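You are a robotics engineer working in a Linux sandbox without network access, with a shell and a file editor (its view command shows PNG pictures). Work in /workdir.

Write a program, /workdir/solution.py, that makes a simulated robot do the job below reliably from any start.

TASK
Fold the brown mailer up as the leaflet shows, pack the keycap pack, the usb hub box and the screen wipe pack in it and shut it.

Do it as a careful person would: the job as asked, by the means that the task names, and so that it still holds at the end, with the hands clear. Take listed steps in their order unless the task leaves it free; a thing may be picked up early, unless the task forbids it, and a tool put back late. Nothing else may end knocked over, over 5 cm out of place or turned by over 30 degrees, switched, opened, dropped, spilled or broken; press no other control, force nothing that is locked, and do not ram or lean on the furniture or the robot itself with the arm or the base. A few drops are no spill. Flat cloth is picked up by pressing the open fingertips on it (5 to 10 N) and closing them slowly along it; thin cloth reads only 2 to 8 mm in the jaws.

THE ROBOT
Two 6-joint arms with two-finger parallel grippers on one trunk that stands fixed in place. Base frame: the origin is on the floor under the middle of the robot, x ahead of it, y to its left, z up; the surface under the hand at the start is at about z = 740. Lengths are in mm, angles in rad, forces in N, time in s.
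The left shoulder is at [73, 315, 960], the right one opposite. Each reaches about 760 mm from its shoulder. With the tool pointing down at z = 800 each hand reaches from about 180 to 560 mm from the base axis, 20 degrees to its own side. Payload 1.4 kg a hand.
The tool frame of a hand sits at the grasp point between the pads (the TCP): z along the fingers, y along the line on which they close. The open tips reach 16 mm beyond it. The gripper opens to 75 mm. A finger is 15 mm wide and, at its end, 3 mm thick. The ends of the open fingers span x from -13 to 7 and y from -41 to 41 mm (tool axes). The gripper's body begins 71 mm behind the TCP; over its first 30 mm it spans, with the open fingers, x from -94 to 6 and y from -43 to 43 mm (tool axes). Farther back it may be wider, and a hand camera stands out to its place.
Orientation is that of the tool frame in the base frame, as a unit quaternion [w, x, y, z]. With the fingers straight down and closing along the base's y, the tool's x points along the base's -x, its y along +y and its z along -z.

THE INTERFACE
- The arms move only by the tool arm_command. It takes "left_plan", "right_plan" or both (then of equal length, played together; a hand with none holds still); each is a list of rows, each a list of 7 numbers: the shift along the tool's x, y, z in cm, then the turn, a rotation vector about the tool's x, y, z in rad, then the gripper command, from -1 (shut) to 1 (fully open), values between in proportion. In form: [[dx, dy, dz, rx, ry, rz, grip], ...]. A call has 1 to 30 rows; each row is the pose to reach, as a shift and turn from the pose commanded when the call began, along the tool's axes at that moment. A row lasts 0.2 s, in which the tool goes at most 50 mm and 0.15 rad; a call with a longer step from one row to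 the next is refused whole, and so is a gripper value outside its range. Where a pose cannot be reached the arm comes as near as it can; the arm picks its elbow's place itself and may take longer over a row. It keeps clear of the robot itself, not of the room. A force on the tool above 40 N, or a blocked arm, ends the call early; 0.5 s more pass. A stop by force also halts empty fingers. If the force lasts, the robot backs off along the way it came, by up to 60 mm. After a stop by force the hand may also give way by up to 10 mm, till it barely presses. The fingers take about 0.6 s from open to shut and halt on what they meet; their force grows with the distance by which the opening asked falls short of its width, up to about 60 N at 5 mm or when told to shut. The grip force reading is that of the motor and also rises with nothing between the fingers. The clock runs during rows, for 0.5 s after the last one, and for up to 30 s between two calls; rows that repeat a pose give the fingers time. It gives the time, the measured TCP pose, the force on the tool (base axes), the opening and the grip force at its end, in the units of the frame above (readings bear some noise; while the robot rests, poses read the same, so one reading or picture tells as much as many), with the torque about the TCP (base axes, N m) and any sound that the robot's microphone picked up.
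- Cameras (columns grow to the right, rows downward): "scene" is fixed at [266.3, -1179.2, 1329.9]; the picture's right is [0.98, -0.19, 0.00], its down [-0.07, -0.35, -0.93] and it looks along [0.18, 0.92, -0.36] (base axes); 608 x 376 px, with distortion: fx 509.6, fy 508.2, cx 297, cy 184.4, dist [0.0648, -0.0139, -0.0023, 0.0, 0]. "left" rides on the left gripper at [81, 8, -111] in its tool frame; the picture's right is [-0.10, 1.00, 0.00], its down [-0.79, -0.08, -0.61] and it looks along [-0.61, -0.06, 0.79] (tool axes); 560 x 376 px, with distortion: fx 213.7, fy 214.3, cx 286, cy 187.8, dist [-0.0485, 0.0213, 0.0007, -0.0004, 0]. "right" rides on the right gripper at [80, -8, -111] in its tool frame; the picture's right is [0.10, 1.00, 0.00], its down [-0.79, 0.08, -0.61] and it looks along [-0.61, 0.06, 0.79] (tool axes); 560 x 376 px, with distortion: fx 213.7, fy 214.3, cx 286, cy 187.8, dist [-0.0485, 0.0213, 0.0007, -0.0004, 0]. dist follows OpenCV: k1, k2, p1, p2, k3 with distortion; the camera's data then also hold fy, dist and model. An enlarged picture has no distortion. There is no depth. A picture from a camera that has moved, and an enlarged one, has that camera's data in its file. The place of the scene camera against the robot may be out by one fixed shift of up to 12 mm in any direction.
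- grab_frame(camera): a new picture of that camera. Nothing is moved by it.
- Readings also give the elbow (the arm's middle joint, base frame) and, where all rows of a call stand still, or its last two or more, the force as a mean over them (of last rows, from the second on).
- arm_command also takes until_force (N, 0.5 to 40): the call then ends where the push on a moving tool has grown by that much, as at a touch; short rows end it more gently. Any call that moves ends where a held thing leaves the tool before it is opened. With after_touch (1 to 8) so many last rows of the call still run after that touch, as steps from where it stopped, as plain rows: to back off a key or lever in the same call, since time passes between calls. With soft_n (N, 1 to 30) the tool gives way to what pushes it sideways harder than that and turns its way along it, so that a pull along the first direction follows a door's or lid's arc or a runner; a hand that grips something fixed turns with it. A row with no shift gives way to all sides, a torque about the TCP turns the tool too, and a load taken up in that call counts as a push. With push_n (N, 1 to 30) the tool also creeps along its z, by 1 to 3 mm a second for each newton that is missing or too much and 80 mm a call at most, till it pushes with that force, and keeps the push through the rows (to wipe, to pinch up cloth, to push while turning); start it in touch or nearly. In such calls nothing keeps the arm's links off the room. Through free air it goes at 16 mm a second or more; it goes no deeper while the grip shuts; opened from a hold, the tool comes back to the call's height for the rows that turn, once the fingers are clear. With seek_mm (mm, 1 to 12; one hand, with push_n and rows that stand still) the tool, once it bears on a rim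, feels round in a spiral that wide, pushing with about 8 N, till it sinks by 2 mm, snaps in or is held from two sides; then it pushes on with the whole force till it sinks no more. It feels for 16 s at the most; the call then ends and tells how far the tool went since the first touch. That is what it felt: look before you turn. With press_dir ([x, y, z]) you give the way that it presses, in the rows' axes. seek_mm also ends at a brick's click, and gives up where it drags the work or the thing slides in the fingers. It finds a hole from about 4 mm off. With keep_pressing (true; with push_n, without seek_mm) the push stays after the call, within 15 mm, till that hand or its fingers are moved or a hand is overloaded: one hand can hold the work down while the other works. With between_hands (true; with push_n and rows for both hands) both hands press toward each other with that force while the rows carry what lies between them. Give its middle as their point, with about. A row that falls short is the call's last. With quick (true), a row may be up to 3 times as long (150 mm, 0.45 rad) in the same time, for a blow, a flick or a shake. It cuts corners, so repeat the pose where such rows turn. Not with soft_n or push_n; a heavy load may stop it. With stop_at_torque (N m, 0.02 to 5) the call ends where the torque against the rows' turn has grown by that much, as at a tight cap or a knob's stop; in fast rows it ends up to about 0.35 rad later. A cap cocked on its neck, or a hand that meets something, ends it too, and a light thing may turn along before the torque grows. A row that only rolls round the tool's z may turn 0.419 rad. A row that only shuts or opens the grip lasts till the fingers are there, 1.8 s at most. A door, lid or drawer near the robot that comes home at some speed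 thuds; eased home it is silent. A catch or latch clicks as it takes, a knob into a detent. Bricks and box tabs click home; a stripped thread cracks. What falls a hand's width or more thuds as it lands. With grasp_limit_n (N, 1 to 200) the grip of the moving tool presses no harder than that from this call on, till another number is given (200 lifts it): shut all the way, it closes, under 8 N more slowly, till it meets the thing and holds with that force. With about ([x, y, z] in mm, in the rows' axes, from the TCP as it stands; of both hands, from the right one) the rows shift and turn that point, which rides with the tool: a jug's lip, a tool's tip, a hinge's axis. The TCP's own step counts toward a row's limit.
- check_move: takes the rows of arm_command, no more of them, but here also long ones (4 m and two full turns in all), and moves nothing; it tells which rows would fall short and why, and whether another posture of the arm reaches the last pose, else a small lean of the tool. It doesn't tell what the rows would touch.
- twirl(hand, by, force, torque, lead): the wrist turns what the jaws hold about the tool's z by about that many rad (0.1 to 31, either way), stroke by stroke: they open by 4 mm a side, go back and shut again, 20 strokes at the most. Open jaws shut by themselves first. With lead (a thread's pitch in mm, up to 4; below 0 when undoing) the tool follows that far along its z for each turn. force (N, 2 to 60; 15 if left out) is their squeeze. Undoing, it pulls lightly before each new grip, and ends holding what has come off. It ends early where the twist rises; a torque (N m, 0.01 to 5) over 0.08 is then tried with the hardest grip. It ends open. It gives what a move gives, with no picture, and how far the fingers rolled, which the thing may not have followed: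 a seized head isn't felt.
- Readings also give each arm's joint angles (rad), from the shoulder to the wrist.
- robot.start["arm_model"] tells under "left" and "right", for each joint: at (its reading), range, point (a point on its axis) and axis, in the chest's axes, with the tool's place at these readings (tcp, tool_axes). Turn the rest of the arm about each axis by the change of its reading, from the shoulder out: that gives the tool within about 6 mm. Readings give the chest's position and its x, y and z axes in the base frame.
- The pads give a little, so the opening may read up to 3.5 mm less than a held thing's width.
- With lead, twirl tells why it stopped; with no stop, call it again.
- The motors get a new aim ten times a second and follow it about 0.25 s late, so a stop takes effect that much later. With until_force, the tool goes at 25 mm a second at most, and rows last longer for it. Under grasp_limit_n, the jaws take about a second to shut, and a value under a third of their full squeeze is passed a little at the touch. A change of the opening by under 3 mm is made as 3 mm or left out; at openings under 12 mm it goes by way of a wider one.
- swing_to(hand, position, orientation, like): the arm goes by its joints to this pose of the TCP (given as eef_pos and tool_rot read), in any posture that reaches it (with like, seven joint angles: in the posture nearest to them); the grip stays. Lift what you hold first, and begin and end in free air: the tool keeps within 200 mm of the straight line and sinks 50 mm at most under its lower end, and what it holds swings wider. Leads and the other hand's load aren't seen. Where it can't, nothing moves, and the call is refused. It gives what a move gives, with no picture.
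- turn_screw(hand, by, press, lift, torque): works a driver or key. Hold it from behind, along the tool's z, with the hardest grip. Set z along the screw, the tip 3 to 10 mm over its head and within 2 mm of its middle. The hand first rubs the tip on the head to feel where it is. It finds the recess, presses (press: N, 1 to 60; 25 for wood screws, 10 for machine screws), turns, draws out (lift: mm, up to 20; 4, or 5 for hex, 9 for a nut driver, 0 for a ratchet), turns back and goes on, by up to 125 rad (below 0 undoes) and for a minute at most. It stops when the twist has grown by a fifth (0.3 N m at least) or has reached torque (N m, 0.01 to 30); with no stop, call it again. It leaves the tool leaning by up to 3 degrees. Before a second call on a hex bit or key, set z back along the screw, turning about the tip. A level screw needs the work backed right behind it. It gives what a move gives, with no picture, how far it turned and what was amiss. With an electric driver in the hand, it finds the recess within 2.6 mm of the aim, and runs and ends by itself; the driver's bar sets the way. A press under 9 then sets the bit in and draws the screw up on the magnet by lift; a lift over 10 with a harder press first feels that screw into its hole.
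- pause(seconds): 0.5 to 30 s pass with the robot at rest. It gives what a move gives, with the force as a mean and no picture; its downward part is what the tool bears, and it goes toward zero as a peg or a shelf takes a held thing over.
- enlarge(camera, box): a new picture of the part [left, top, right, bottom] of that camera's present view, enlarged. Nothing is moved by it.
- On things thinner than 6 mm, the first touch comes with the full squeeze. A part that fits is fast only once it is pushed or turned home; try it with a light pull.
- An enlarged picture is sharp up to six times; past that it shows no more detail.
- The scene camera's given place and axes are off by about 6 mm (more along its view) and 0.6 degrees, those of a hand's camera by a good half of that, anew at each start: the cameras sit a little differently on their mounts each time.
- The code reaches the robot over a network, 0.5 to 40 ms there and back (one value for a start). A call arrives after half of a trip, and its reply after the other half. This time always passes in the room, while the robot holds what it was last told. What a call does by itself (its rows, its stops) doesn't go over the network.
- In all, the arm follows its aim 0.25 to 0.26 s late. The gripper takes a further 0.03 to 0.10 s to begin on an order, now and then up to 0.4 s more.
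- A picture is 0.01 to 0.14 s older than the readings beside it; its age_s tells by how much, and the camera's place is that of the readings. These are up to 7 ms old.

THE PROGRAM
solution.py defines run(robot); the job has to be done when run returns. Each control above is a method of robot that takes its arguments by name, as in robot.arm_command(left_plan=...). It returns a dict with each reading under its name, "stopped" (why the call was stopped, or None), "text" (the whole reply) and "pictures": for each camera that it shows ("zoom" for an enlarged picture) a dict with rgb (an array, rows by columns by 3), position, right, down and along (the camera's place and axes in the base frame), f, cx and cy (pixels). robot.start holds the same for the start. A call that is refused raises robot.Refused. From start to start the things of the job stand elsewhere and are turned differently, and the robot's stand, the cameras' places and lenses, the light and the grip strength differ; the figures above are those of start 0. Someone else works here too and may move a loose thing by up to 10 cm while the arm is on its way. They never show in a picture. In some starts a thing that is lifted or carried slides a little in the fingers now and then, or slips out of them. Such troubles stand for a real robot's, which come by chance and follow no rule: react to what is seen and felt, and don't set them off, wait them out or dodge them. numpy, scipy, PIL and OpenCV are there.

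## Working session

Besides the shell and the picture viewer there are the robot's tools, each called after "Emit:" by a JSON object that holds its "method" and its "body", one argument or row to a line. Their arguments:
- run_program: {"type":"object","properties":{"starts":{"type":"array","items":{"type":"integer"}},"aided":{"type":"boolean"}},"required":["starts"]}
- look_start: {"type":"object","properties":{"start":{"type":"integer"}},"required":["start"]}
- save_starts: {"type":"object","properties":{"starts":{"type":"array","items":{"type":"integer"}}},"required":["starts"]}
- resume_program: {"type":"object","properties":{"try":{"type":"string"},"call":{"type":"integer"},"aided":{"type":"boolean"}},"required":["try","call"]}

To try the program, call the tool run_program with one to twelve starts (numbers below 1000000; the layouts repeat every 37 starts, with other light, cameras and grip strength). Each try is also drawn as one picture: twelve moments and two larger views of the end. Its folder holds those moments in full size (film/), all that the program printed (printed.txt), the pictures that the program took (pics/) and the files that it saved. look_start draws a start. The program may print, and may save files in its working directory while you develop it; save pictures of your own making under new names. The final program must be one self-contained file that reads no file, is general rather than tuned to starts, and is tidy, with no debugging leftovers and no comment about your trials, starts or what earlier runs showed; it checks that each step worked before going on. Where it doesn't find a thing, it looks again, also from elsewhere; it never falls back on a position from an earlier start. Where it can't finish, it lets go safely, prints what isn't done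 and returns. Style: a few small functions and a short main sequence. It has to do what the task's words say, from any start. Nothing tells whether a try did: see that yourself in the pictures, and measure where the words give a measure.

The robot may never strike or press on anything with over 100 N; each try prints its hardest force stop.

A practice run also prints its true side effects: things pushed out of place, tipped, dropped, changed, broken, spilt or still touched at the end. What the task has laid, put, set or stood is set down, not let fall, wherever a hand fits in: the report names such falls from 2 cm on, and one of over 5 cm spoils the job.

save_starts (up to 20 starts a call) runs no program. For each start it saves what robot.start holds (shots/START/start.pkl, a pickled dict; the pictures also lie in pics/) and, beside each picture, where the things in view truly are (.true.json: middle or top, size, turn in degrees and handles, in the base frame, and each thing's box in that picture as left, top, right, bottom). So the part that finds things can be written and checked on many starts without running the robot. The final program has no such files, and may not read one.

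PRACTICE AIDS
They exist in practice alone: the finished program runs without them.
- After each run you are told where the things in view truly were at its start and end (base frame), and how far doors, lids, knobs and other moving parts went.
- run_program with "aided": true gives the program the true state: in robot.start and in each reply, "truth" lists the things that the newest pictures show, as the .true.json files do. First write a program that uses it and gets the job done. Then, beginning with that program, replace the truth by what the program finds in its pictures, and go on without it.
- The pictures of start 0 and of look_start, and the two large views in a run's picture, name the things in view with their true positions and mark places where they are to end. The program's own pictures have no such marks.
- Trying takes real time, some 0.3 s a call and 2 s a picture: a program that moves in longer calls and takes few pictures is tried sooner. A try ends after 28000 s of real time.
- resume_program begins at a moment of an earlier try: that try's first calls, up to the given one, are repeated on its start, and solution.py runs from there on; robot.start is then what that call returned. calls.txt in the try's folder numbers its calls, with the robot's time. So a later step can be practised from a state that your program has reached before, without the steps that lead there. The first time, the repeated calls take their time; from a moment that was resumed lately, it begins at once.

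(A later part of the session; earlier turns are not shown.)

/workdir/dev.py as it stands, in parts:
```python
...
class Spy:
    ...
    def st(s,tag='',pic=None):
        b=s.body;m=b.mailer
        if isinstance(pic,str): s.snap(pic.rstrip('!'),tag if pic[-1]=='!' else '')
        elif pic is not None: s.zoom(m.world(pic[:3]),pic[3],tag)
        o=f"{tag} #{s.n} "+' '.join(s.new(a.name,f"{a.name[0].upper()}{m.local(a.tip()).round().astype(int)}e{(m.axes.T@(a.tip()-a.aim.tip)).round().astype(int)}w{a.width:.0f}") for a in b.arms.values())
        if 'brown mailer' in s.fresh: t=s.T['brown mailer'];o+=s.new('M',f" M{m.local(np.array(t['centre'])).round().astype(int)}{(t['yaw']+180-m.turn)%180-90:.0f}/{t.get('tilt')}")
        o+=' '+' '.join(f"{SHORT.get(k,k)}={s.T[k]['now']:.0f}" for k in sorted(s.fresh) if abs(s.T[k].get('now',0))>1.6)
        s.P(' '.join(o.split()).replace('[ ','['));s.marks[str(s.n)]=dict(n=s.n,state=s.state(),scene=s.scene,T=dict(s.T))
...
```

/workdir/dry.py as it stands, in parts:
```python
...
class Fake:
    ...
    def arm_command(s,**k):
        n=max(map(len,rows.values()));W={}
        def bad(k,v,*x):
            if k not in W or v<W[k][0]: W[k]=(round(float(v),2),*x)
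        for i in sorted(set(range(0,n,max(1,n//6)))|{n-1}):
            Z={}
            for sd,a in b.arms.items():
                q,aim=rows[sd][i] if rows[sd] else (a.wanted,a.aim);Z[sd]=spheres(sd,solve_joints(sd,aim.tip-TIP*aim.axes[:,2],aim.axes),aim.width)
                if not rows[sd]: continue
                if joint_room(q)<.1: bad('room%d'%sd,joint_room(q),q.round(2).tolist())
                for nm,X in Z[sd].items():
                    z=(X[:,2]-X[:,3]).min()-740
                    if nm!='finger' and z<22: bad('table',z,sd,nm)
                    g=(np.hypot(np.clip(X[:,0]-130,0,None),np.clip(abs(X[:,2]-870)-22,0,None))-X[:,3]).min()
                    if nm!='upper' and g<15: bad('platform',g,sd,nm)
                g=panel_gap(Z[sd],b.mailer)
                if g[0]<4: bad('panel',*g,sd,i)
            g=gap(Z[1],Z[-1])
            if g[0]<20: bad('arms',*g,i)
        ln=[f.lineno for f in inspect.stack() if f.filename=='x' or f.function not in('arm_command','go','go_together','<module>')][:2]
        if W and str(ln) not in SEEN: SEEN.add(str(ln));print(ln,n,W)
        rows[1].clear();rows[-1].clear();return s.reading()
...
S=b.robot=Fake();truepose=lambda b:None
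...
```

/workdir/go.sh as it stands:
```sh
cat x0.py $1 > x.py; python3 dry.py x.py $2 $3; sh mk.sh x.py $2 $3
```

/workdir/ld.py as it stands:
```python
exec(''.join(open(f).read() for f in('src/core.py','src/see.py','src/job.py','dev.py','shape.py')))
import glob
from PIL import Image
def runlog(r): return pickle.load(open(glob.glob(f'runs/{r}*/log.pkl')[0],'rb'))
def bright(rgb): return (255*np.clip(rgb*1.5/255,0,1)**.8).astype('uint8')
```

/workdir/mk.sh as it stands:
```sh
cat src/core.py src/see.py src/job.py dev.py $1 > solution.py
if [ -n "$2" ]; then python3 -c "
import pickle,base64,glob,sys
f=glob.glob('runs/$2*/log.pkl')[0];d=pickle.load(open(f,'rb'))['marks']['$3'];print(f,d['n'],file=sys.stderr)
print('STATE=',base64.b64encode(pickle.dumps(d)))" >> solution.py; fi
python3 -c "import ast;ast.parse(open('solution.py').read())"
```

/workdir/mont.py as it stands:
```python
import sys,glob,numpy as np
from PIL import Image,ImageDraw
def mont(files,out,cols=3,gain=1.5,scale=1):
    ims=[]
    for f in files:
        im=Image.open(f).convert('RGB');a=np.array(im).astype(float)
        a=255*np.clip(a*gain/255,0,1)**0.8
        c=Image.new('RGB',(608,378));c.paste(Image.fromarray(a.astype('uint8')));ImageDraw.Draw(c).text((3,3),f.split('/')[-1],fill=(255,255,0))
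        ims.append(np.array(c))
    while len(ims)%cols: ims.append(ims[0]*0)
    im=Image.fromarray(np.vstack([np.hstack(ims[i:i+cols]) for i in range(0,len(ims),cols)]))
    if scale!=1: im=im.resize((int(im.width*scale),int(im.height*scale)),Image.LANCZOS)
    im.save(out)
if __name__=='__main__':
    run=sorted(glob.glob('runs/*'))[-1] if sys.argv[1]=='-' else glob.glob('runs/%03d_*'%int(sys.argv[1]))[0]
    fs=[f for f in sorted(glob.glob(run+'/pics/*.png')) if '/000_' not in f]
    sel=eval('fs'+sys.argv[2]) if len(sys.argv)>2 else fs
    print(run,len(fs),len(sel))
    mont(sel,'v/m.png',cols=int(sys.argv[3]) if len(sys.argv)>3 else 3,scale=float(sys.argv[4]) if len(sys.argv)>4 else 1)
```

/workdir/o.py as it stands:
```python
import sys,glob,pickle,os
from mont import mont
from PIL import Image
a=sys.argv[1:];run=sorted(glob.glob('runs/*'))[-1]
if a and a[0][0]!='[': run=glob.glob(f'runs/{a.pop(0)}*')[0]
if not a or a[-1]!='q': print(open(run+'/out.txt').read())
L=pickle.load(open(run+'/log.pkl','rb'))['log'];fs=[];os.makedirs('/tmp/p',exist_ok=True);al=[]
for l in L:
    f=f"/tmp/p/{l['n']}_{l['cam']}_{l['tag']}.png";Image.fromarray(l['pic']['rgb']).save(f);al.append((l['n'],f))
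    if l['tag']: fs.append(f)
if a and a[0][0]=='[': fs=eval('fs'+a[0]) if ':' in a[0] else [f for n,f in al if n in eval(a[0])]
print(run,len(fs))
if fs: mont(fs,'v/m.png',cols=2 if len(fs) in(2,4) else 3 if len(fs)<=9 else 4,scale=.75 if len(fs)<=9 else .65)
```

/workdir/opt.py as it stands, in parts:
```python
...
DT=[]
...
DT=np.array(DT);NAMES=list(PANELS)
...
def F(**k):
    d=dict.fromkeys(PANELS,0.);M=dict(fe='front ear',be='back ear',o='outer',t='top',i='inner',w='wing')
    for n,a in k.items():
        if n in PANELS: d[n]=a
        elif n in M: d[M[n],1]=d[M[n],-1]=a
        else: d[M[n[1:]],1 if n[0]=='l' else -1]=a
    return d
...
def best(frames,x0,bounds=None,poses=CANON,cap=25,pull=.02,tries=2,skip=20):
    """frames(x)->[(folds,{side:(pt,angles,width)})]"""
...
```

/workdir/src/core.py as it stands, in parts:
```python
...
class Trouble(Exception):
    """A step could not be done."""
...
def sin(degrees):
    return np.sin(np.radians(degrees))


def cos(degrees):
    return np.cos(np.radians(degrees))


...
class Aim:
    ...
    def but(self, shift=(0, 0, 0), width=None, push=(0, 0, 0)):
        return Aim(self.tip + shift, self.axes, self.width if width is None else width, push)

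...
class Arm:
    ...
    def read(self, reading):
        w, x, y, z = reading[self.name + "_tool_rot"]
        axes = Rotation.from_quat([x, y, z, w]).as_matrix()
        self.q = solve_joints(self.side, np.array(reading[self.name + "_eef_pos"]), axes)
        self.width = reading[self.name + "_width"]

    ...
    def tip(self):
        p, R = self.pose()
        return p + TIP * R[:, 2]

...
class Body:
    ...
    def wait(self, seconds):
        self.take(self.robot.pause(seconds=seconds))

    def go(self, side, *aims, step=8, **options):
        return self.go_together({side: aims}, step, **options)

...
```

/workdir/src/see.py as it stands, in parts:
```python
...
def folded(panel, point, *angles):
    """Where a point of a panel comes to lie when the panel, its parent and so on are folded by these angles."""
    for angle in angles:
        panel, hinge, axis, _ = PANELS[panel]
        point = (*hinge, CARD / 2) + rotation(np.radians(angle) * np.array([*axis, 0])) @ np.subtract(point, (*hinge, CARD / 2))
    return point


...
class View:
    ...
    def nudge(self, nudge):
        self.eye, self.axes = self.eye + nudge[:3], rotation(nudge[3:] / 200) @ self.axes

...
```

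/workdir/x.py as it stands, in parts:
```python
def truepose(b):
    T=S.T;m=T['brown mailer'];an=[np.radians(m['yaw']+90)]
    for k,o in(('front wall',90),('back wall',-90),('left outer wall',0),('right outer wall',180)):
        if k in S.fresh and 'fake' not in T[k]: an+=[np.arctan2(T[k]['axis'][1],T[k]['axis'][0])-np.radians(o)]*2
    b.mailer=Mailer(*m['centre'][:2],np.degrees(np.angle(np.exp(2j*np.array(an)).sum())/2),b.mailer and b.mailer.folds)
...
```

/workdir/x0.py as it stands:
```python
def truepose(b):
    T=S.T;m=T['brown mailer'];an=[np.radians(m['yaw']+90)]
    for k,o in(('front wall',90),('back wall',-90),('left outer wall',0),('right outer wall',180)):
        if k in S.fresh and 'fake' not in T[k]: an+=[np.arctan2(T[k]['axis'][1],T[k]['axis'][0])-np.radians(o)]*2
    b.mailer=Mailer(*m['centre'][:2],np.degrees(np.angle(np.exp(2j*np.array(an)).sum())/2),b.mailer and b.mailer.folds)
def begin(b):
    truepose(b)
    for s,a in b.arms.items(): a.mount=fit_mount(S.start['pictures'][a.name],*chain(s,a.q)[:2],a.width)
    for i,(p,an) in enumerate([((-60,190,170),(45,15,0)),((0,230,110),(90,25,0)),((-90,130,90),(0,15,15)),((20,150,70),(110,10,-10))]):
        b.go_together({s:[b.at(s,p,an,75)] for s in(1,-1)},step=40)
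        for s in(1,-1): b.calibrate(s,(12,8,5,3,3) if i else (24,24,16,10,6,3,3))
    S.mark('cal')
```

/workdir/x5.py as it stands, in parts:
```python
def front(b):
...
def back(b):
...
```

Emit:
{"method": "resume_program", "body": {
  "try": "017_start14",
  "call": 12,
  "aided": true
}}

```text
start 14: the program ran to its end; ended at 285 s after 93 calls; force stops 0; side effects: parcel right inner is still touched; picture: runs/028_start14/film.png
truly, at the start (base frame, mm): brown mailer middle [391.0, -1.0, 741.0], turned -85.0 degrees; keycap pack middle [450.0, 319.0, 749.0], turned -15.0 degrees; brown mailer inside top [395.0, -1.0, 743.0], turned -85.0 degrees; usb hub box middle [552.0, 203.0, 749.0], turned -135.0 degrees; screen wipe pack middle [459.0, -332.0, 748.0], turned -82.0 degrees; brown mailer right front ear middle [314.0, -123.0, 741.0], turned to -0.0 degrees (shut 90.0, open 0.0); brown mailer right outer wall middle [402.0, -126.0, 741.0], turned to -0.0 degrees (shut 90.0, open 0.0); brown mailer front wall middle [304.0, -9.0, 741.0], turned to -0.0 degrees (shut 90.0, open 0.0); brown mailer right wall top middle [404.0, -161.0, 741.0], turned to 0.0 degrees (shut 90.0, open 0.0); brown mailer right inner wall middle [407.0, -195.0, 741.0], turned to 0.0 degrees (shut 90.0, open 0.0); brown mailer right back ear middle [487.0, -109.0, 741.0], turned to 0.0 degrees (shut 90.0, open 0.0); brown mailer back wall middle [479.0, 6.0, 741.0], turned to -0.0 degrees (shut 90.0, open 0.0); brown mailer left front ear middle [295.0, 106.0, 741.0], turned to -0.0 degrees (shut 90.0, open 0.0); brown mailer left outer wall middle [381.0, 123.0, 741.0], turned to -0.0 degrees (shut 90.0, open 0.0); brown mailer right lid wing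 middle [574.0, -92.0, 741.0], turned to 0.0 degrees (shut 90.0, open 0.0); brown mailer left wall top middle [378.0, 158.0, 741.0], turned to 0.0 degrees (shut 90.0, open 0.0)
truly, at the end (base frame, mm): brown mailer middle [389.0, -4.0, 742.0], turned -84.0 degrees; keycap pack middle [450.0, 319.0, 749.0], turned -15.0 degrees; brown mailer inside top [393.0, -3.0, 743.0], turned -84.0 degrees; usb hub box middle [552.0, 203.0, 749.0], turned -135.0 degrees; screen wipe pack middle [459.0, -332.0, 748.0], turned -82.0 degrees; brown mailer right inner wall middle [408.0, -197.0, 741.0], turned to 0.4 degrees (shut 90.0, open 0.0); brown mailer right wall top middle [405.0, -163.0, 741.0], turned to -0.3 degrees (shut 90.0, open 0.0); brown mailer left lid wing middle [439.0, 107.0, 860.0], turned to 1.5 degrees (shut 90.0, open 0.0); brown mailer right outer wall middle [401.0, -128.0, 742.0], turned to -0.0 degrees (shut 90.0, open 0.0); brown mailer right front ear middle [335.0, -124.0, 771.0], turned to -13.4 degrees (shut 90.0, open 0.0); brown mailer right back ear middle [463.0, -111.0, 771.0], turned to -11.2 degrees (shut 90.0, open 0.0); brown mailer tuck flap middle [452.0, 3.0, 942.0], turned to 0.0 degrees (shut 90.0, open 0.0); brown mailer lid middle [450.0, 3.0, 859.0], turned to 1.5 degrees (shut 90.0, open 0.0); brown mailer left back ear middle [440.0, 117.0, 771.0], turned to -11.2 degrees (shut 90.0, open 0.0); brown mailer right lid wing middle [461.0, -102.0, 860.0], turned to 0.0 degrees (shut 90.0, open 0.0); brown mailer left outer wall middle [376.0, 121.0, 742.0], turned to 0.0 degrees (shut 90.0, open 0.0)
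truly, parts that move: brown mailer right front ear turns from 90 (shut) to 0 (open) degrees: -0 at the start, -27.9 to -0 on the way, -13.4 at the end; brown mailer right outer wall turns from 90 (shut) to 0 (open) degrees: -0 at the start, -0 to -0 on the way, -0 at the end; brown mailer front wall turns from 90 (shut) to 0 (open) degrees: -0 at the start, -0 to 147 on the way, 87.8 at the end; brown mailer right wall top turns from 90 (shut) to 0 (open) degrees: 0 at the start, -0.3 to 0 on the way, -0.3 at the end; brown mailer right inner wall turns from 90 (shut) to 0 (open) degrees: 0 at the start, 0 to 0.4 on the way, 0.4 at the end; brown mailer right back ear turns from 90 (shut) to 0 (open) degrees: 0 at the start, -24.4 to 0 on the way, -11.2 at the end; brown mailer back wall turns from 90 (shut) to 0 (open) degrees: -0 at the start, -0 to 86.9 on the way, 86.9 at the end; brown mailer left front ear turns from 90 (shut) to 0 (open) degrees: -0 at the start, -27.9 to -0 on the way, -9.9 at the end
```

```bash
cd /workdir && python3 o.py
```

```text
#14 L[18 150 69]e[-2 0 -1]w75 R[-113 -122 70]e[-3 -2 0]w40 M[0 0 1]0/0
in #18 L[11 12 0]e[-9 2 -6]w0 R[-99 -40 5]e[2 2 2]w36
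up2 #19 R[-98 -40 5]e[3 2 1]w36
up8 #20 R[-97 -40 10]e[3 2 0]w37 F=5
up15 #21 R[-96 -39 16]e[3 3 -1]w37 F=11
up25 #22 R[-94 -40 25]e[2 2 -2]w37 M[0 -1 1]0/0 F=21
up35 #23 R[-91 -40 30]e[0 2 -5]w37 F=26
up45 #24 R[-87 -41 36]e[-3 1 -6]w37 F=35
up55 #25 R[-83 -41 40]e[-7 1 -9]w36 F=40
rel #26 L[11 12 1]e[-9 2 -5]w0 R[-84 -40 59]e[-3 2 2]w36 F=15
A25 #29 R[-93 -41 20]e[1 1 3]w36 F=22
A45 #30 R[-86 -41 34]e[-4 1 -2]w36 F=37
A65 #31 R[-73 -41 48]e[-8 1 -1]w36 F=54
A85 #32 R[-55 -41 54]e[-10 1 -1]w36 F=73
A105 #33 R[-35 -41 53]e[-8 1 -1]w36 F=94
A125 #34 R[-16 -41 48]e[-4 1 0]w36 F=123
rel #35 R[-71 -42 47]e[1 0 0]w36 F=62
A125 #42 R[-12 -43 49]e[-1 -1 0]w36 F=127
dwelt #43 R[-11 -43 48]e[0 -1 0]w36 F=128
rel #44 L[11 11 1]e[-9 1 -5]w0 R[-71 -42 48]e[1 0 1]w36 F=76
A138 #51 R[-4 -45 44]e[-1 -3 2]w36 F=139 lfe=-6 rfe=-6
dwelt #52 R[-3 -45 42]e[0 -3 0]w36 F=141 lfe=-12 rfe=-12
rel #53 R[-65 -41 51]e[2 1 1]w36 F=84
A146 #60 R[-2 -45 40]e[-3 -3 3]w36 F=144 lfe=-17 rfe=-17
dwelt #62 R[0 -44 38]e[-2 -2 1]w36 F=147 lfe=-28 rfe=-28
rel #63 R[-59 -40 55]e[4 2 4]w36 F=88 lfe=-14 rfe=-14
== mark front call 65 t=125
look #68 L[122 136 81]e[2 6 1]w69 R[-23 -120 99]e[-3 0 -1]w0 M[0 -1 2]0/0 F=88 rfe=-14
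in #73 L[192 85 8]e[6 1 6]w70 R[-6 -43 4]e[-6 -3 -2]w0 M[0 0 1]-0/0 F=88 rfe=-14
up10 #74 L[183 82 36]e[2 -1 -3]w70 B=7 F=88 lw=4 Lid=6 rfe=-14
up20 #75 L[170 83 70]e[3 -1 -1]w70 B=17 F=88 lw=7 Lid=13 rfe=-14
up30 #76 L[157 83 90]e[5 -1 -1]w70 B=26 F=88 lw=8 Lid=13 rfe=-14
up40 #77 L[139 83 109]e[4 -1 0]w70 B=37 F=88 lw=8 Lid=13 rfe=-14
up45 #78 L[129 83 117]e[5 -1 0]w70 B=42 F=88 lw=8 Lid=13 rfe=-14
up50 #79 L[118 84 123]e[5 -1 0]w70 B=47 F=88 lw=8 Lid=13 rfe=-14
up55 #80 L[106 84 130]e[4 -1 2]w70 B=52 F=88 lw=8 Lid=13 rfe=-14
lift #81 L[107 93 139]e[0 2 -2]w69 B=13 F=88 lfe=-14 rfe=-14
up82 #83 L[47 101 142]e[8 3 4]w70 B=77 F=88 lw=6 Lid=9 rfe=-13
rest #84 L[163 90 77]e[2 3 0]w70 B=32 F=88 rfe=-13
hold #88 L[161 89 77]e[0 2 0]w69 R[-5 -179 7]e[-5 -1 1]w70 M[-2 -2 2]1/0 B=32 F=88 rfe=-13
top125 #90 L[-26 93 75]e[6 3 -2]w70 R[-5 -180 6]e[-5 -2 0]w70 B=122 F=88 lfe=-13 lw=3 Lid=5 rfe=-13
rel #91 L[105 94 121]e[0 0 -2]w69 R[-5 -179 6]e[-5 -1 0]w70 B=59 F=88 rfe=-13
top125 #92 L[-30 93 74]e[2 4 -3]w70 R[-5 -180 6]e[-5 -2 0]w70 B=125 F=88 lfe=-13 lw=2 Lid=3 rfe=-13
dwelt #93 B=126 F=88 lfe=-13 lw=2 Lid=3 rfe=-13
rel #94 L[104 93 123]e[-1 -1 0]w69 B=70 F=88 rfe=-13
top138 #95 L[-47 89 64]e[1 0 2]w70 M[-2 -2 1]1/0 B=137 F=81 lbe=-2 lfe=-14 lw=2 Lid=8 rbe=-2 rfe=-13
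dwelt #96 L[-49 89 62]e[0 -1 0]w70 M[-2 -2 2]1/0 B=139 F=81 lbe=-6 lfe=-13 lw=2 Lid=7 rbe=-6 rfe=-13
rel #97 L[87 95 130]e[-1 -1 0]w69 B=81 F=82 rfe=-13
top146 #98 L[-47 89 57]e[9 -1 6]w70 M[-2 -2 1]1/0 B=140 F=81 lbe=-5 lfe=-12 lw=2 Lid=10 rbe=-5 rfe=-13
dwelt #99 L[-50 88 53]e[6 -1 2]w70 B=143 F=81 lbe=-16 lfe=-12 lw=2 rbe=-16 rfe=-13
rel #100 L[77 97 132]e[-1 0 0]w69 M[-2 -2 2]1/0 B=84 F=86 lbe=-5 rbe=-5 rfe=-13
top152 #101 L[-48 87 50]e[14 -3 7]w70 M[-2 -2 1]1/0 B=142 F=83 lbe=-11 lfe=-10 lw=2 Lid=12 rbe=-11 rfe=-13
dwelt #102 L[-51 87 46]e[11 -3 3]w70 B=147 F=83 lbe=-24 lfe=-10 lw=2 Lid=9 rbe=-24 rfe=-13
rel #103 L[66 98 133]e[-4 0 -1]w69 M[-2 -2 2]1/0 B=87 F=84 lbe=-11 rbe=-11 rfe=-13
later #105 L[67 111 165]e[-1 1 0]w69 B=87 F=84 lbe=-11 rbe=-11 rfe=-13
== mark back call 105 t=285

runs/028_start14 2
```

```bash
cd /workdir
cat > p1.py <<'E'
from opt import *
def ear(sg,e,d=43,z=38,off=6): return (sg*(56.5-d*sin(e)+off*cos(e)),90+d*cos(e)+off*sin(e),z)
W=dict(front=87,back=88,lid=2)
print('holder');best(lambda x:[(F(**W,lfe=85,lbe=85),{1:((x[3],x[4],5),x[:3],0)})],[90,33,-8,0,35],tries=2,skip=30)
H=((0,35,5),(70,33,-5),0)
print('front ear');best(lambda x:[(F(**W,rfe=e),{-1:(ear(-1,e),x,0),1:H}) for e in(-15,45,90,135)],[80,42,-5],tries=1,skip=30)
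print('back ear');best(lambda x:[(F(**W,rbe=e),{-1:(ear(1,e),x[:3]+(x[3:]-x[:3])*np.clip(e/90,0,1),0),1:H}) for e in(-20,20,50,90,135)],[20,10,55,60,45,5],tries=2,skip=30)
def roll(o,t,w): return folded(('inner',1),(0,208,-1),t,t,o)
print('side');best(lambda x:[(F(**W,fe=88,be=88,ro=o,rt=t,ri=t),{-1:(roll(o,t,0)+[x[2],0,0],(0,x[0],r),min(75,96-roll(o,t,0)[1]),-1),1:H}) for o,t,r in((90,45,x[1]),(90,65,x[1]/2),(90,88,0))],[35,10,0],tries=1,skip=70)
print('lift');best(lambda x:[(F(**W,fe=80,be=80,ro=o,rt=o/5,ri=o/5),{-1:(folded(('inner',1),(0,223.4,0),o/5,o/5,o),(0,x[0],5-.5*o),50,1),1:H}) for o in(0,50)],[25],tries=1,skip=40)
E
python3 p1.py
```

```text
holder
[85, 42, -23, 33, 12] [('0:rail1-lid', 8), ('0:knob1-tuck', 15), ("0:finger1-('back ear', 1)", 23), ('0:cam1-table', 23), ("0:cam1-('inner', 1)", 25), ('0:finger1-table', 34)]
front ear
[85, 47, -1] [('0:rail1-front', 4), ('1:rail1-front', 4), ('2:rail1-front', 4), ('3:rail1-front', 4), ('0:knob1-tuck', 4), ('1:knob1-tuck', 4)]
back ear
[27, 33, 61, 13, 51, 17] [('0:rail1-front', 4), ('1:rail1-front', 4), ('2:rail1-front', 4), ('3:rail1-front', 4), ('4:rail1-front', 4), ('0:knob1-tuck', 4)]
side
[30, 28, -38] [('0:rail1-front', 4), ('1:rail1-front', 4), ('2:rail1-front', 4), ('0:knob1-tuck', 4), ('1:knob1-tuck', 4), ('2:knob1-tuck', 4)]
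lift
[35] [('0:rail1-front', 4), ('1:rail1-front', 4), ('0:knob1-tuck', 4), ('1:knob1-tuck', 4), ('0:finger1-front', 14), ('1:finger1-front', 14)]
```

```bash
cd /workdir && cat > p1.py <<'E'
from opt import *
def ear(sg,e,d=43,z=38,off=6): return (sg*(56.5-d*sin(e)+off*cos(e)),90+d*cos(e)+off*sin(e),z)
W=dict(front=90,back=88,lid=2)
import opt
opt.DT[1]=99
def roll(o,t,w): return folded(('inner',1),(0,208,-1),t,t,o)
print('side');x=best(lambda x:[(F(**W,fe=88,be=88,ro=o,rt=t,ri=t),{-1:(roll(o,t,0)+[x[2],0,0],(0,x[0],r),min(75,96-roll(o,t,0)[1]),-1),1:((-56.5,55,45),(90,x[3],0),3)}) for o,t,r in((90,45,x[1]),(90,65,x[1]/2),(90,88,0))],[35,10,0,35],tries=1,skip=70)
H=((-56.5,55,45),(90,x[3],0),3)
print('front ear');best(lambda x:[(F(**W,rfe=e),{-1:(ear(-1,e),x,0),1:H}) for e in(-15,45,90,135)],[80,42,-5],tries=1,skip=30)
print('back ear');best(lambda x:[(F(**W,rbe=e),{-1:(ear(1,e),x[:3]+(x[3:]-x[:3])*np.clip(e/90,0,1),0),1:H}) for e in(-20,20,50,90,135)],[20,10,55,60,45,5],tries=2,skip=30)
print('back ear');best(lambda x:[(F(**W,rbe=e),{-1:(ear(1,e),x,0),1:H}) for e in(-20,20,50,90,135)],[20,40,40],tries=2,skip=30)
print('lift');best(lambda x:[(F(**W,fe=80,be=80,ro=o,rt=o/5,ri=o/5),{-1:(folded(('inner',1),(0,223.4,0),o/5,o/5,o),(0,x[0],5-.5*o),50,1),1:H}) for o in(0,50)],[25],tries=1,skip=40)
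E
python3 p1.py
```

```text
side
[23, 16, -24, 35] [("2:finger-1-('outer', -1)", 19), ('2:knob-1-tuck', 21), ('0:knob1-tuck', 24), ('1:knob1-tuck', 24), ('2:knob1-tuck', 24), ('1:knob-1-tuck', 25)]
front ear
[89, 50, -1] [("0:finger1-('front ear', 1)", 22), ("1:finger1-('front ear', 1)", 22), ("2:finger1-('front ear', 1)", 22), ("3:finger1-('front ear', 1)", 22), ('0:knob1-tuck', 24), ('1:knob1-tuck', 24)]
back ear
[39, 22, 50, 37, 42, -14] [("2:finger-1-('wing', -1)", -1), ("2:rail-1-('wing', -1)", -1), ("1:rail-1-('wing', -1)", 7), ('4:rail-1-lid', 15), ('4:arms', 16), ("3:finger-1-('front ear', -1)", 17)]
back ear
[11, 50, 41] [("4:rail-1-('front ear', -1)", 16), ("4:finger-1-('wing', -1)", 17), ("0:finger1-('front ear', 1)", 22), ("1:finger1-('front ear', 1)", 22), ("2:finger1-('front ear', 1)", 22), ("3:finger1-('front ear', 1)", 22)]
lift
[35] [("0:finger1-('front ear', 1)", 23), ("1:finger1-('front ear', 1)", 23), ('0:knob1-tuck', 24), ('1:knob1-tuck', 24), ('1:finger-1-tuck', 24), ('1:rail-1-tuck', 28)]
```

```bash
cd /workdir && cat > x6.py <<'E'
def now(n,s=0): return S.T[{0:'',1:'left ',-1:'right '}[s]+n]['now']
def cam(s): return 'left' if s>0 else 'right'
def park(b,s): b.go(s,b.at(s,(-40,190,110),(70,25,0),b.arms[s].aim.width),step=30)
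def hold(b,s):
    a=b.at(s,(-56.5,55,45),(90,35,0),0)
    b.go(s,a.but((0,0,45),30),step=30);b.go(s,a.but(width=30),a,a,a,a.but(push=(0,0,-18)),step=10)
def unhold(b,s):
    a=b.arms[s].aim;b.go(s,a.but(),a.but(width=30),a.but(width=30),a.but((0,0,45),30),step=10);park(b,s)
def ear(b,s,sg,top=130):
    an=(11,50,41) if sg>0 else (90,50,0);n='back ear' if sg>0 else 'front ear'
    def E(e,T=1.5,d=42,z=38,off=5): return b.at(s,(sg*(57.5-d*sin(e)+off*cos(e)),90+d*cos(e)+off*sin(e),z),an,0,(-sg*T*cos(e),-T*sin(e),0))
    if sg>0: b.go(s,b.at(s,(10,170,60),an),b.at(s,(85,170,38),an),step=30)
    else: b.go(s,E(-30,0,z=95),step=30)
    b.go(s,E(-30,0),step=12)
    for es in((-15,0,15,30,45),(60,75,90),(105,120,top)): b.go(s,*[E(e) for e in es],step=7);S.st(f'{n}{es[-1]}')
    b.go(s,*[E(e,.5) for e in(110,90,70)],E(55,0),step=7);S.st('rel');b.mailer.folds[n,s]=70
    b.go(s,b.at(s,(sg*20,150,60),an),step=20)
def wall(b,s):
    at=b.at;U=-10
    def L(A,R,T,out=0,up=0): t=min(A*.5,10);return at(s,folded(('inner',1),(U,223.4+out,up),t,t,A),(0,30,5-.5*A),56,(0,-R*cos(A+t)-T*sin(A),-R*sin(A+t)+T*cos(A)),1)
    b.go(s,L(0,0,0,10,25),step=30)
    b.go(s,L(0,0,0,10),L(0,0,-2,10),L(0,2,-2),L(0,4.5,-1),step=6);S.st('in')
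    for a in([1,3,10,20],[30,40],[50]): b.go(s,*[L(A,4.5,1) for A in a],step=6);S.st(f'up{a[-1]}')
    b.go(s,L(40,3,1),L(30,2,0),L(20,0,0),L(20,0,0,15),step=6);S.st('lift');r=now('outer wall',s) or 20
    def P(o,t,T=1,R=0,out=0):
        a=o+2*t;lam=np.interp(a,[20,120,180,260],[35,20,15,0]);mu=max(11-lam,a-90)
        p=folded(('inner',1),(U,223.4+out,0),t,t,o)+16*np.array([0,sin(mu),-cos(mu)])+np.interp(a,[120,260],[3,0])*np.array([0,cos(mu),sin(mu)])
        w=np.interp(a,[120,170],[0,75]);w=min(w,(98-p[1])/cos(lam)) if a>190 else w
        return at(s,p,(0,28,lam),w,(0,-R*cos(a)-T*sin(a),-R*sin(a)+T*cos(a)),-1)
    b.go(s,P(r,0,0,0,20),step=14);b.go(s,P(r,0,0),P(r,0,0,1.5));S.st('hook')
    for o,t in((40,7),(60,7),(88,8),(90,20),(90,32),(90,45),(90,55),(90,65),(90,75),(90,85)):
        b.go(s,P(o,t,1 if t<10 else 2.5,1*(o<70)),step=7);S.st(f'{o}/{t}',cam(-s)+'!' if t in(45,65,85) else None)
    a=at(s,(U,89.8,18),(0,28,0),0);b.go(s,a,a,a,a);S.st('squeeze',cam(-s)+'!')
    b.go(s,*[a.but(width=30)]*3);S.st('open');b.go(s,a.but((0,0,70),40),step=12);park(b,s);S.st('done',[0,0,40,100])
def test(b):
    b.go(-1,b.arms[-1].aim.but(),b.arms[-1].aim.but((0,0,25)));park(b,-1);b.go(1,b.at(1,(50,200,165),(85,42,-10),70),step=30);park(b,1)
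    S.st('','scene');truepose(b)
    for s in(-1,1):
        hold(b,-s);S.st('held',cam(-s)+'!');ear(b,s,1);ear(b,s,-1);park(b,s);S.st('ears',[0,0,40,100])
        if s<0: unhold(b,-s)
    S.st('ears',cam(-1));wall(b,1)
E
sed -i "s/if g\[0\]<4: bad/if g[0]<4 and not(g[2]=='front' and aim.width<35 and g[1]=='finger'): bad/" dry.py; sh go.sh x6.py 028 back
```

```text
[26, 51] 4 {'panel': (0.0, 'finger', ('back ear', -1), -1, 3)}
[44, 53] 2 {'panel': (-1.0, 'finger', ('front ear', 1), 1, 1)}
[45, 53] 4 {'panel': (-1.0, 'finger', ('front ear', 1), 1, 0)}
[46, 53] 3 {'panel': (-1.0, 'finger', ('front ear', 1), 1, 0)}runs/028_start14/log.pkl 105
```

Emit:
{"method": "resume_program", "body": {
  "try": "028_start14",
  "call": 105,
  "aided": true
}}

```text
start 14: the program ran to its end; ended at 378 s after 55 calls; force stops 1, the hardest at 58 N; side effects: parcel front is still touched; picture: runs/029_start14/film.png
truly, at the start (base frame, mm): brown mailer middle [391.0, -1.0, 741.0], turned -85.0 degrees; keycap pack middle [450.0, 319.0, 749.0], turned -15.0 degrees; brown mailer inside top [395.0, -1.0, 743.0], turned -85.0 degrees; usb hub box middle [552.0, 203.0, 749.0], turned -135.0 degrees; screen wipe pack middle [459.0, -332.0, 748.0], turned -82.0 degrees; brown mailer right front ear middle [314.0, -123.0, 741.0], turned to -0.0 degrees (shut 90.0, open 0.0); brown mailer right outer wall middle [402.0, -126.0, 741.0], turned to -0.0 degrees (shut 90.0, open 0.0); brown mailer front wall middle [304.0, -9.0, 741.0], turned to -0.0 degrees (shut 90.0, open 0.0); brown mailer right wall top middle [404.0, -161.0, 741.0], turned to 0.0 degrees (shut 90.0, open 0.0); brown mailer right inner wall middle [407.0, -195.0, 741.0], turned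 to 0.0 degrees (shut 90.0, open 0.0); brown mailer right back ear middle [487.0, -109.0, 741.0], turned to 0.0 degrees (shut 90.0, open 0.0); brown mailer back wall middle [479.0, 6.0, 741.0], turned to -0.0 degrees (shut 90.0, open 0.0); brown mailer left front ear middle [295.0, 106.0, 741.0], turned to -0.0 degrees (shut 90.0, open 0.0); brown mailer left outer wall middle [381.0, 123.0, 741.0], turned to -0.0 degrees (shut 90.0, open 0.0); brown mailer right lid wing middle [574.0, -92.0, 741.0], turned to 0.0 degrees (shut 90.0, open 0.0); brown mailer left wall top middle [378.0, 158.0, 741.0], turned to 0.0 degrees (shut 90.0, open 0.0)
truly, at the end (base frame, mm): brown mailer middle [387.0, -4.0, 742.0], turned -84.0 degrees; keycap pack middle [450.0, 319.0, 749.0], turned -15.0 degrees; brown mailer inside top [391.0, -4.0, 743.0], turned -84.0 degrees; screen wipe pack middle [459.0, -332.0, 748.0], turned -82.0 degrees; brown mailer right front ear middle [365.0, -106.0, 772.0], turned to 67.9 degrees (shut 90.0, open 0.0); brown mailer left inner wall middle [366.0, 189.0, 743.0], turned to 0.1 degrees (shut 90.0, open 0.0); brown mailer front wall middle [331.0, -10.0, 773.0], turned to 90.3 degrees (shut 90.0, open 0.0); brown mailer left wall top middle [370.0, 155.0, 743.0], turned to -0.1 degrees (shut 90.0, open 0.0); brown mailer right outer wall middle [400.0, -128.0, 742.0], turned to 0.2 degrees (shut 90.0, open 0.0); brown mailer right back ear middle [440.0, -100.0, 776.0], turned to 63.1 degrees (shut 90.0, open 0.0); brown mailer left outer wall middle [373.0, 120.0, 742.0], turned to 0.3 degrees (shut 90.0, open 0.0); brown mailer right wall top middle [404.0, -163.0, 742.0], turned to -0.3 degrees (shut 90.0, open 0.0); brown mailer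 back wall middle [451.0, 3.0, 772.0], turned to 74.9 degrees (shut 90.0, open 0.0); brown mailer left front ear middle [343.0, 91.0, 772.0], turned to 67.9 degrees (shut 90.0, open 0.0); brown mailer right inner wall middle [408.0, -197.0, 742.0], turned to 0.3 degrees (shut 90.0, open 0.0); brown mailer right lid wing middle [484.0, -100.0, 856.0], turned to 0.0 degrees (shut 90.0, open 0.0)
truly, parts that move: brown mailer right front ear turns from 90 (shut) to 0 (open) degrees: -0 at the start, -27.9 to 134.8 on the way, 67.9 at the end; brown mailer right outer wall turns from 90 (shut) to 0 (open) degrees: -0 at the start, -0 to 0.2 on the way, 0.2 at the end; brown mailer front wall turns from 90 (shut) to 0 (open) degrees: -0 at the start, -0 to 147 on the way, 90.3 at the end; brown mailer right wall top turns from 90 (shut) to 0 (open) degrees: 0 at the start, -0.3 to 0 on the way, -0.3 at the end; brown mailer right inner wall turns from 90 (shut) to 0 (open) degrees: 0 at the start, 0 to 0.4 on the way, 0.3 at the end; brown mailer right back ear turns from 90 (shut) to 0 (open) degrees: 0 at the start, -24.4 to 125.6 on the way, 63.1 at the end; brown mailer back wall turns from 90 (shut) to 0 (open) degrees: -0 at the start, -0 to 87.3 on the way, 74.9 at the end; brown mailer left front ear turns from 90 (shut) to 0 (open) degrees: -0 at the start, -27.9 to 134.4 on the way, 67.9 at the end
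```

```bash
cd /workdir && python3 o.py
```

```text
#110 L[-43 187 109]e[-3 -3 -1]w69 R[-42 -190 114]e[-2 0 4]w70 M[-2 -2 2]1/0 B=87 F=84 lbe=-11 lfe=-10 rfe=-13
held #113 L[-63 54 43]e[-7 -1 -2]w3 R[-42 -187 114]e[-2 0 4]w70 M[-3 -1 2]1/0 B=85 F=91 lbe=-11 lfe=-10 rfe=-13
back ear45 #116 L[-64 54 42]e[-8 -1 -3]w3 R[27 -123 35]e[-4 0 -3]w0 B=88 F=91 lbe=-11 lfe=-10 rbe=52 rfe=-13
back ear90 #117 R[14 -94 38]e[-1 1 0]w0 B=87 F=91 lfe=-10 rbe=91 rfe=-13
back ear130 #118 L[-64 54 42]e[-7 -1 -3]w3 R[26 -66 41]e[4 1 3]w0 B=75 F=91 lfe=-10 rbe=126 rfe=-13
rel #119 R[27 -117 42]e[1 1 4]w0 B=75 F=91 lfe=-10 rbe=63 rfe=-13
front ear45 #123 R[-31 -123 37]e[1 0 -1]w0 B=75 F=91 lbe=-11 lfe=-10 rbe=63 rfe=46
front ear90 #124 R[-16 -94 37]e[-1 1 -1]w0 B=75 F=91 lfe=-10 rbe=63 rfe=92
front ear130 #125 L[-64 54 42]e[-8 -1 -3]w3 R[-27 -67 36]e[-5 0 -2]w0 B=75 F=91 lfe=-10 rbe=63 rfe=135
rel #126 L[-64 54 42]e[-7 -1 -3]w3 R[-29 -117 38]e[-3 1 0]w0 B=75 F=91 lbe=-11 lfe=-10 rbe=63 rfe=68
ears #129 L[-64 54 42]e[-8 -1 -3]w3 R[-40 -188 113]e[0 2 3]w0 B=75 F=91 lbe=-11 lfe=-10 rfe=68
held #134 L[-39 193 109]e[1 3 -1]w30 R[-59 -56 47]e[-3 -1 2]w2 M[-3 0 2]0/0 B=75 F=90 lfe=-10 rbe=63 rfe=68
back ear45 #137 L[31 127 38]e[0 4 0]w0 R[-59 -57 46]e[-2 -2 1]w2 M[-2 0 1]0/0 B=82 F=90 lbe=50 lfe=-10 rbe=63 rfe=68
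back ear90 #138 L[17 89 46]e[2 -6 8]w0 M[-2 0 2]0/0 B=81 F=90 lbe=98 lfe=-10 rbe=63 rfe=68
back ear130 #139 L[25 65 42]e[3 -2 4]w0 B=75 F=90 lbe=125 lfe=-10 rbe=63 rfe=68
rel #140 L[29 118 38]e[3 0 0]w0 B=75 F=90 lbe=63 lfe=-10 rbe=63 rfe=68
front ear45 #144 L[-33 120 39]e[-2 -3 1]w0 R[-59 -56 46]e[-3 -1 1]w2 B=75 F=90 lbe=63 lfe=46 rbe=63 rfe=68
front ear90 #145 L[-16 93 39]e[0 -2 1]w0 B=75 F=90 lbe=63 lfe=94 rbe=63 rfe=68
front ear130 #146 L[-25 65 40]e[-3 -2 2]w0 B=75 F=90 lbe=63 lfe=134 rbe=63 rfe=68
rel #147 L[-27 119 36]e[-1 1 -2]w0 B=75 F=90 lbe=63 lfe=68 rbe=63 rfe=68
ears #150 L[-35 181 114]e[5 -9 4]w0 B=75 F=90 lbe=63 lfe=68 rbe=63 rfe=68
ears #151 B=75 F=90 lbe=63 lfe=68 rbe=63 rfe=68
in #153 L[-14 205 5]e[-4 10 2]w56 B=75 F=90 lbe=63 lfe=68 rbe=63 rfe=68
up20 #154 L[-6 151 65]e[4 -27 3]w56 B=75 F=90 lbe=63 lfe=68 rbe=63 rfe=68
up40 #155 L[-10 127 88]e[0 -24 -4]w56 B=75 F=90 lbe=63 lfe=68 rbe=63 rfe=68
up50 #156 L[-12 111 94]e[-2 -22 -8]w56 B=75 F=90 lbe=63 lfe=68 rbe=63 rfe=68
lift #157 L[-10 189 71]e[0 0 -1]w56 R[-59 -56 46]e[-2 -1 1]w2 B=75 F=90 lbe=63 lfe=68 rbe=63 rfe=68
STOPPED 159 stopped in row 3 (left hand): the force on the tool passed its limit at 58 N (the readings are from after the stop); the commanded pose is now the measured one
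    S.body=b;test(b)
             ~~~~^^^
  File "solution.py", line 583, in test
    S.st('ears',cam(-1));wall(b,1)
                         ~~~~^^^^^
  File "solution.py", line 572, in wall
    b.go(s,P(r,0,0,0,20),step=14);b.go(s,P(r,0,0),P(r,0,0,1.5));S.st('hook')
                                  ~~~~^^^^^^^^^^^^^^^^^^^^^^^^^
  File "solution.py", line 228, in go
    return self.go_together({side: aims}, step, **options)
           ~~~~~~~~~~~~~~~~^^^^^^^^^^^^^^^^^^^^^^^^^^^^^^^
  File "solution.py", line 247, in go_together
    raise Trouble(reply["stopped"] or "a move fell short")
sol.Trouble: stopped in row 3 (left hand): the force on the tool passed its limit at 58 N (the readings are from after the stop); the commanded pose is now the measured one

fail #160 L[-19 237 6]e[-9 17 21]w0 R[-58 -54 48]e[-1 1 3]w2 B=75 F=90 lfe=68 rbe=63 rfe=68

runs/029_start14 5
```

View /workdir/v/m.png

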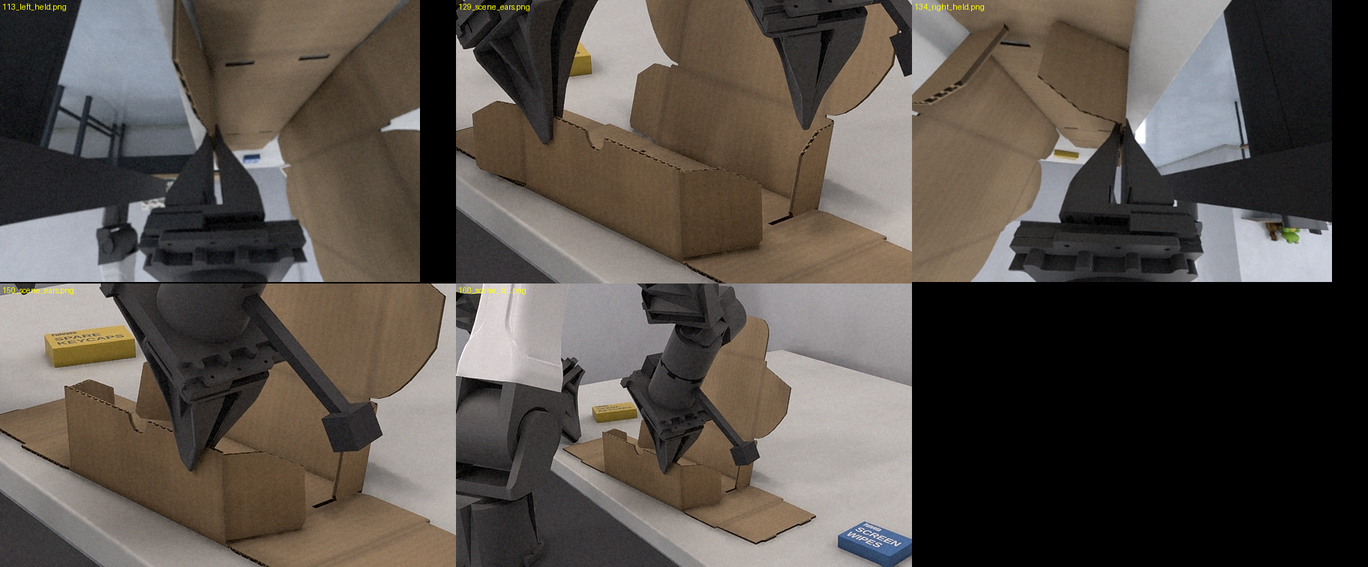

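```bash
cd /workdir
python3 - <<'E'
s=open('/workdir/x6.py').read()
s=s.replace("def ear(b,s,sg,top=130):","def ear(b,s,sg,top=143,e0=-30):")
s=s.replace("""    if sg>0: b.go(s,b.at(s,(10,170,60),an),b.at(s,(85,170,38),an),step=30)
    else: b.go(s,E(-30,0,z=95),step=30)
    b.go(s,E(-30,0),step=12)
    for es in((-15,0,15,30,45),(60,75,90),(105,120,top)): b.go(s,*[E(e) for e in es],step=7);S.st(f'{n}{es[-1]}')
    b.go(s,*[E(e,.5) for e in(110,90,70)],E(55,0),step=7);S.st('rel');b.mailer.folds[n,s]=70
""","""    b.go(s,*[E(e,0,75,50) for e in np.linspace(90,e0,4)],step=30)
    b.go(s,E(e0,0),*[E(e) for e in np.linspace(e0+15,top,10)],step=8);S.st(n);b.wait(10)
    b.go(s,*[E(e,.5) for e in(125,105,85)],E(65,0),E(70,0,75,50),step=10);S.st('rel');b.mailer.folds[n,s]=85
""").replace("    b.go(s,b.at(s,(sg*20,150,60),an),step=20)\n","""def nudge(b,s):
    an=(90,55,0);b.go(s,b.at(s,(20,165,130),an),b.at(s,(112,165,125),an),step=30)
    b.go(s,b.at(s,(112,120,125),an),b.at(s,(48,120,130),an),b.at(s,(75,120,130),an),b.at(s,(75,165,130),an),step=12);S.st('nudge')
""")
s=s.replace("(U,223.4+out,up),t,t,A),(0,30,5-.5*A)","(U,223.4+out,up),t,t,A)+[0,0,z],(0,30,5-.5*A)").replace("U=-10\n","U=-10;z=3\n")
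s=s.replace("b.go(s,L(0,0,0,10),L(0,0,-2,10),L(0,2,-2),L(0,4.5,-1),step=6);S.st('in')","b.go(s,L(0,0,0,7),L(0,0,-2,7),step=6);S.st('down');z+=(b.arms[s].tip()-b.arms[s].aim.tip)[2]\n    b.go(s,L(0,0,-1,7),L(0,2,-1),L(0,4.5,-1),L(0,4.5,-1),L(0,4.5,0),step=6);S.st('in')")
s=s.replace("r=now('outer wall',s) or 20","r=now('outer wall',s) if 'DRY' not in globals() else 20\n    if r<12: raise Trouble('no lift')")
s=s[:s.index('def test')]+'''def test(b):
    ear(b,1,1,e0=30);ear(b,1,-1,e0=30);nudge(b,1);park(b,1);S.st('ears',cam(-1)+'!');wall(b,1)
'''
open('/workdir/x6.py','w').write(s)
E
sh go.sh x6.py 029 151
```

```text
[25, 50] 25 {'panel': (-1.0, 'finger', ('front ear', 1), 1, 24)}
[26, 50] 12 {'panel': (-1.0, 'finger', ('front ear', 1), 1, 0)}
[24, 50] 11 {'panel': (-3.0, 'rail', ('wing', 1), 1, 7)}
[46, 50] 2 {'panel': (3.0, 'finger', ('front ear', 1), 1, 1)}
[47, 50] 4 {'panel': (1.0, 'finger', ('front ear', 1), 1, 0)}runs/029_start14/log.pkl 151
```

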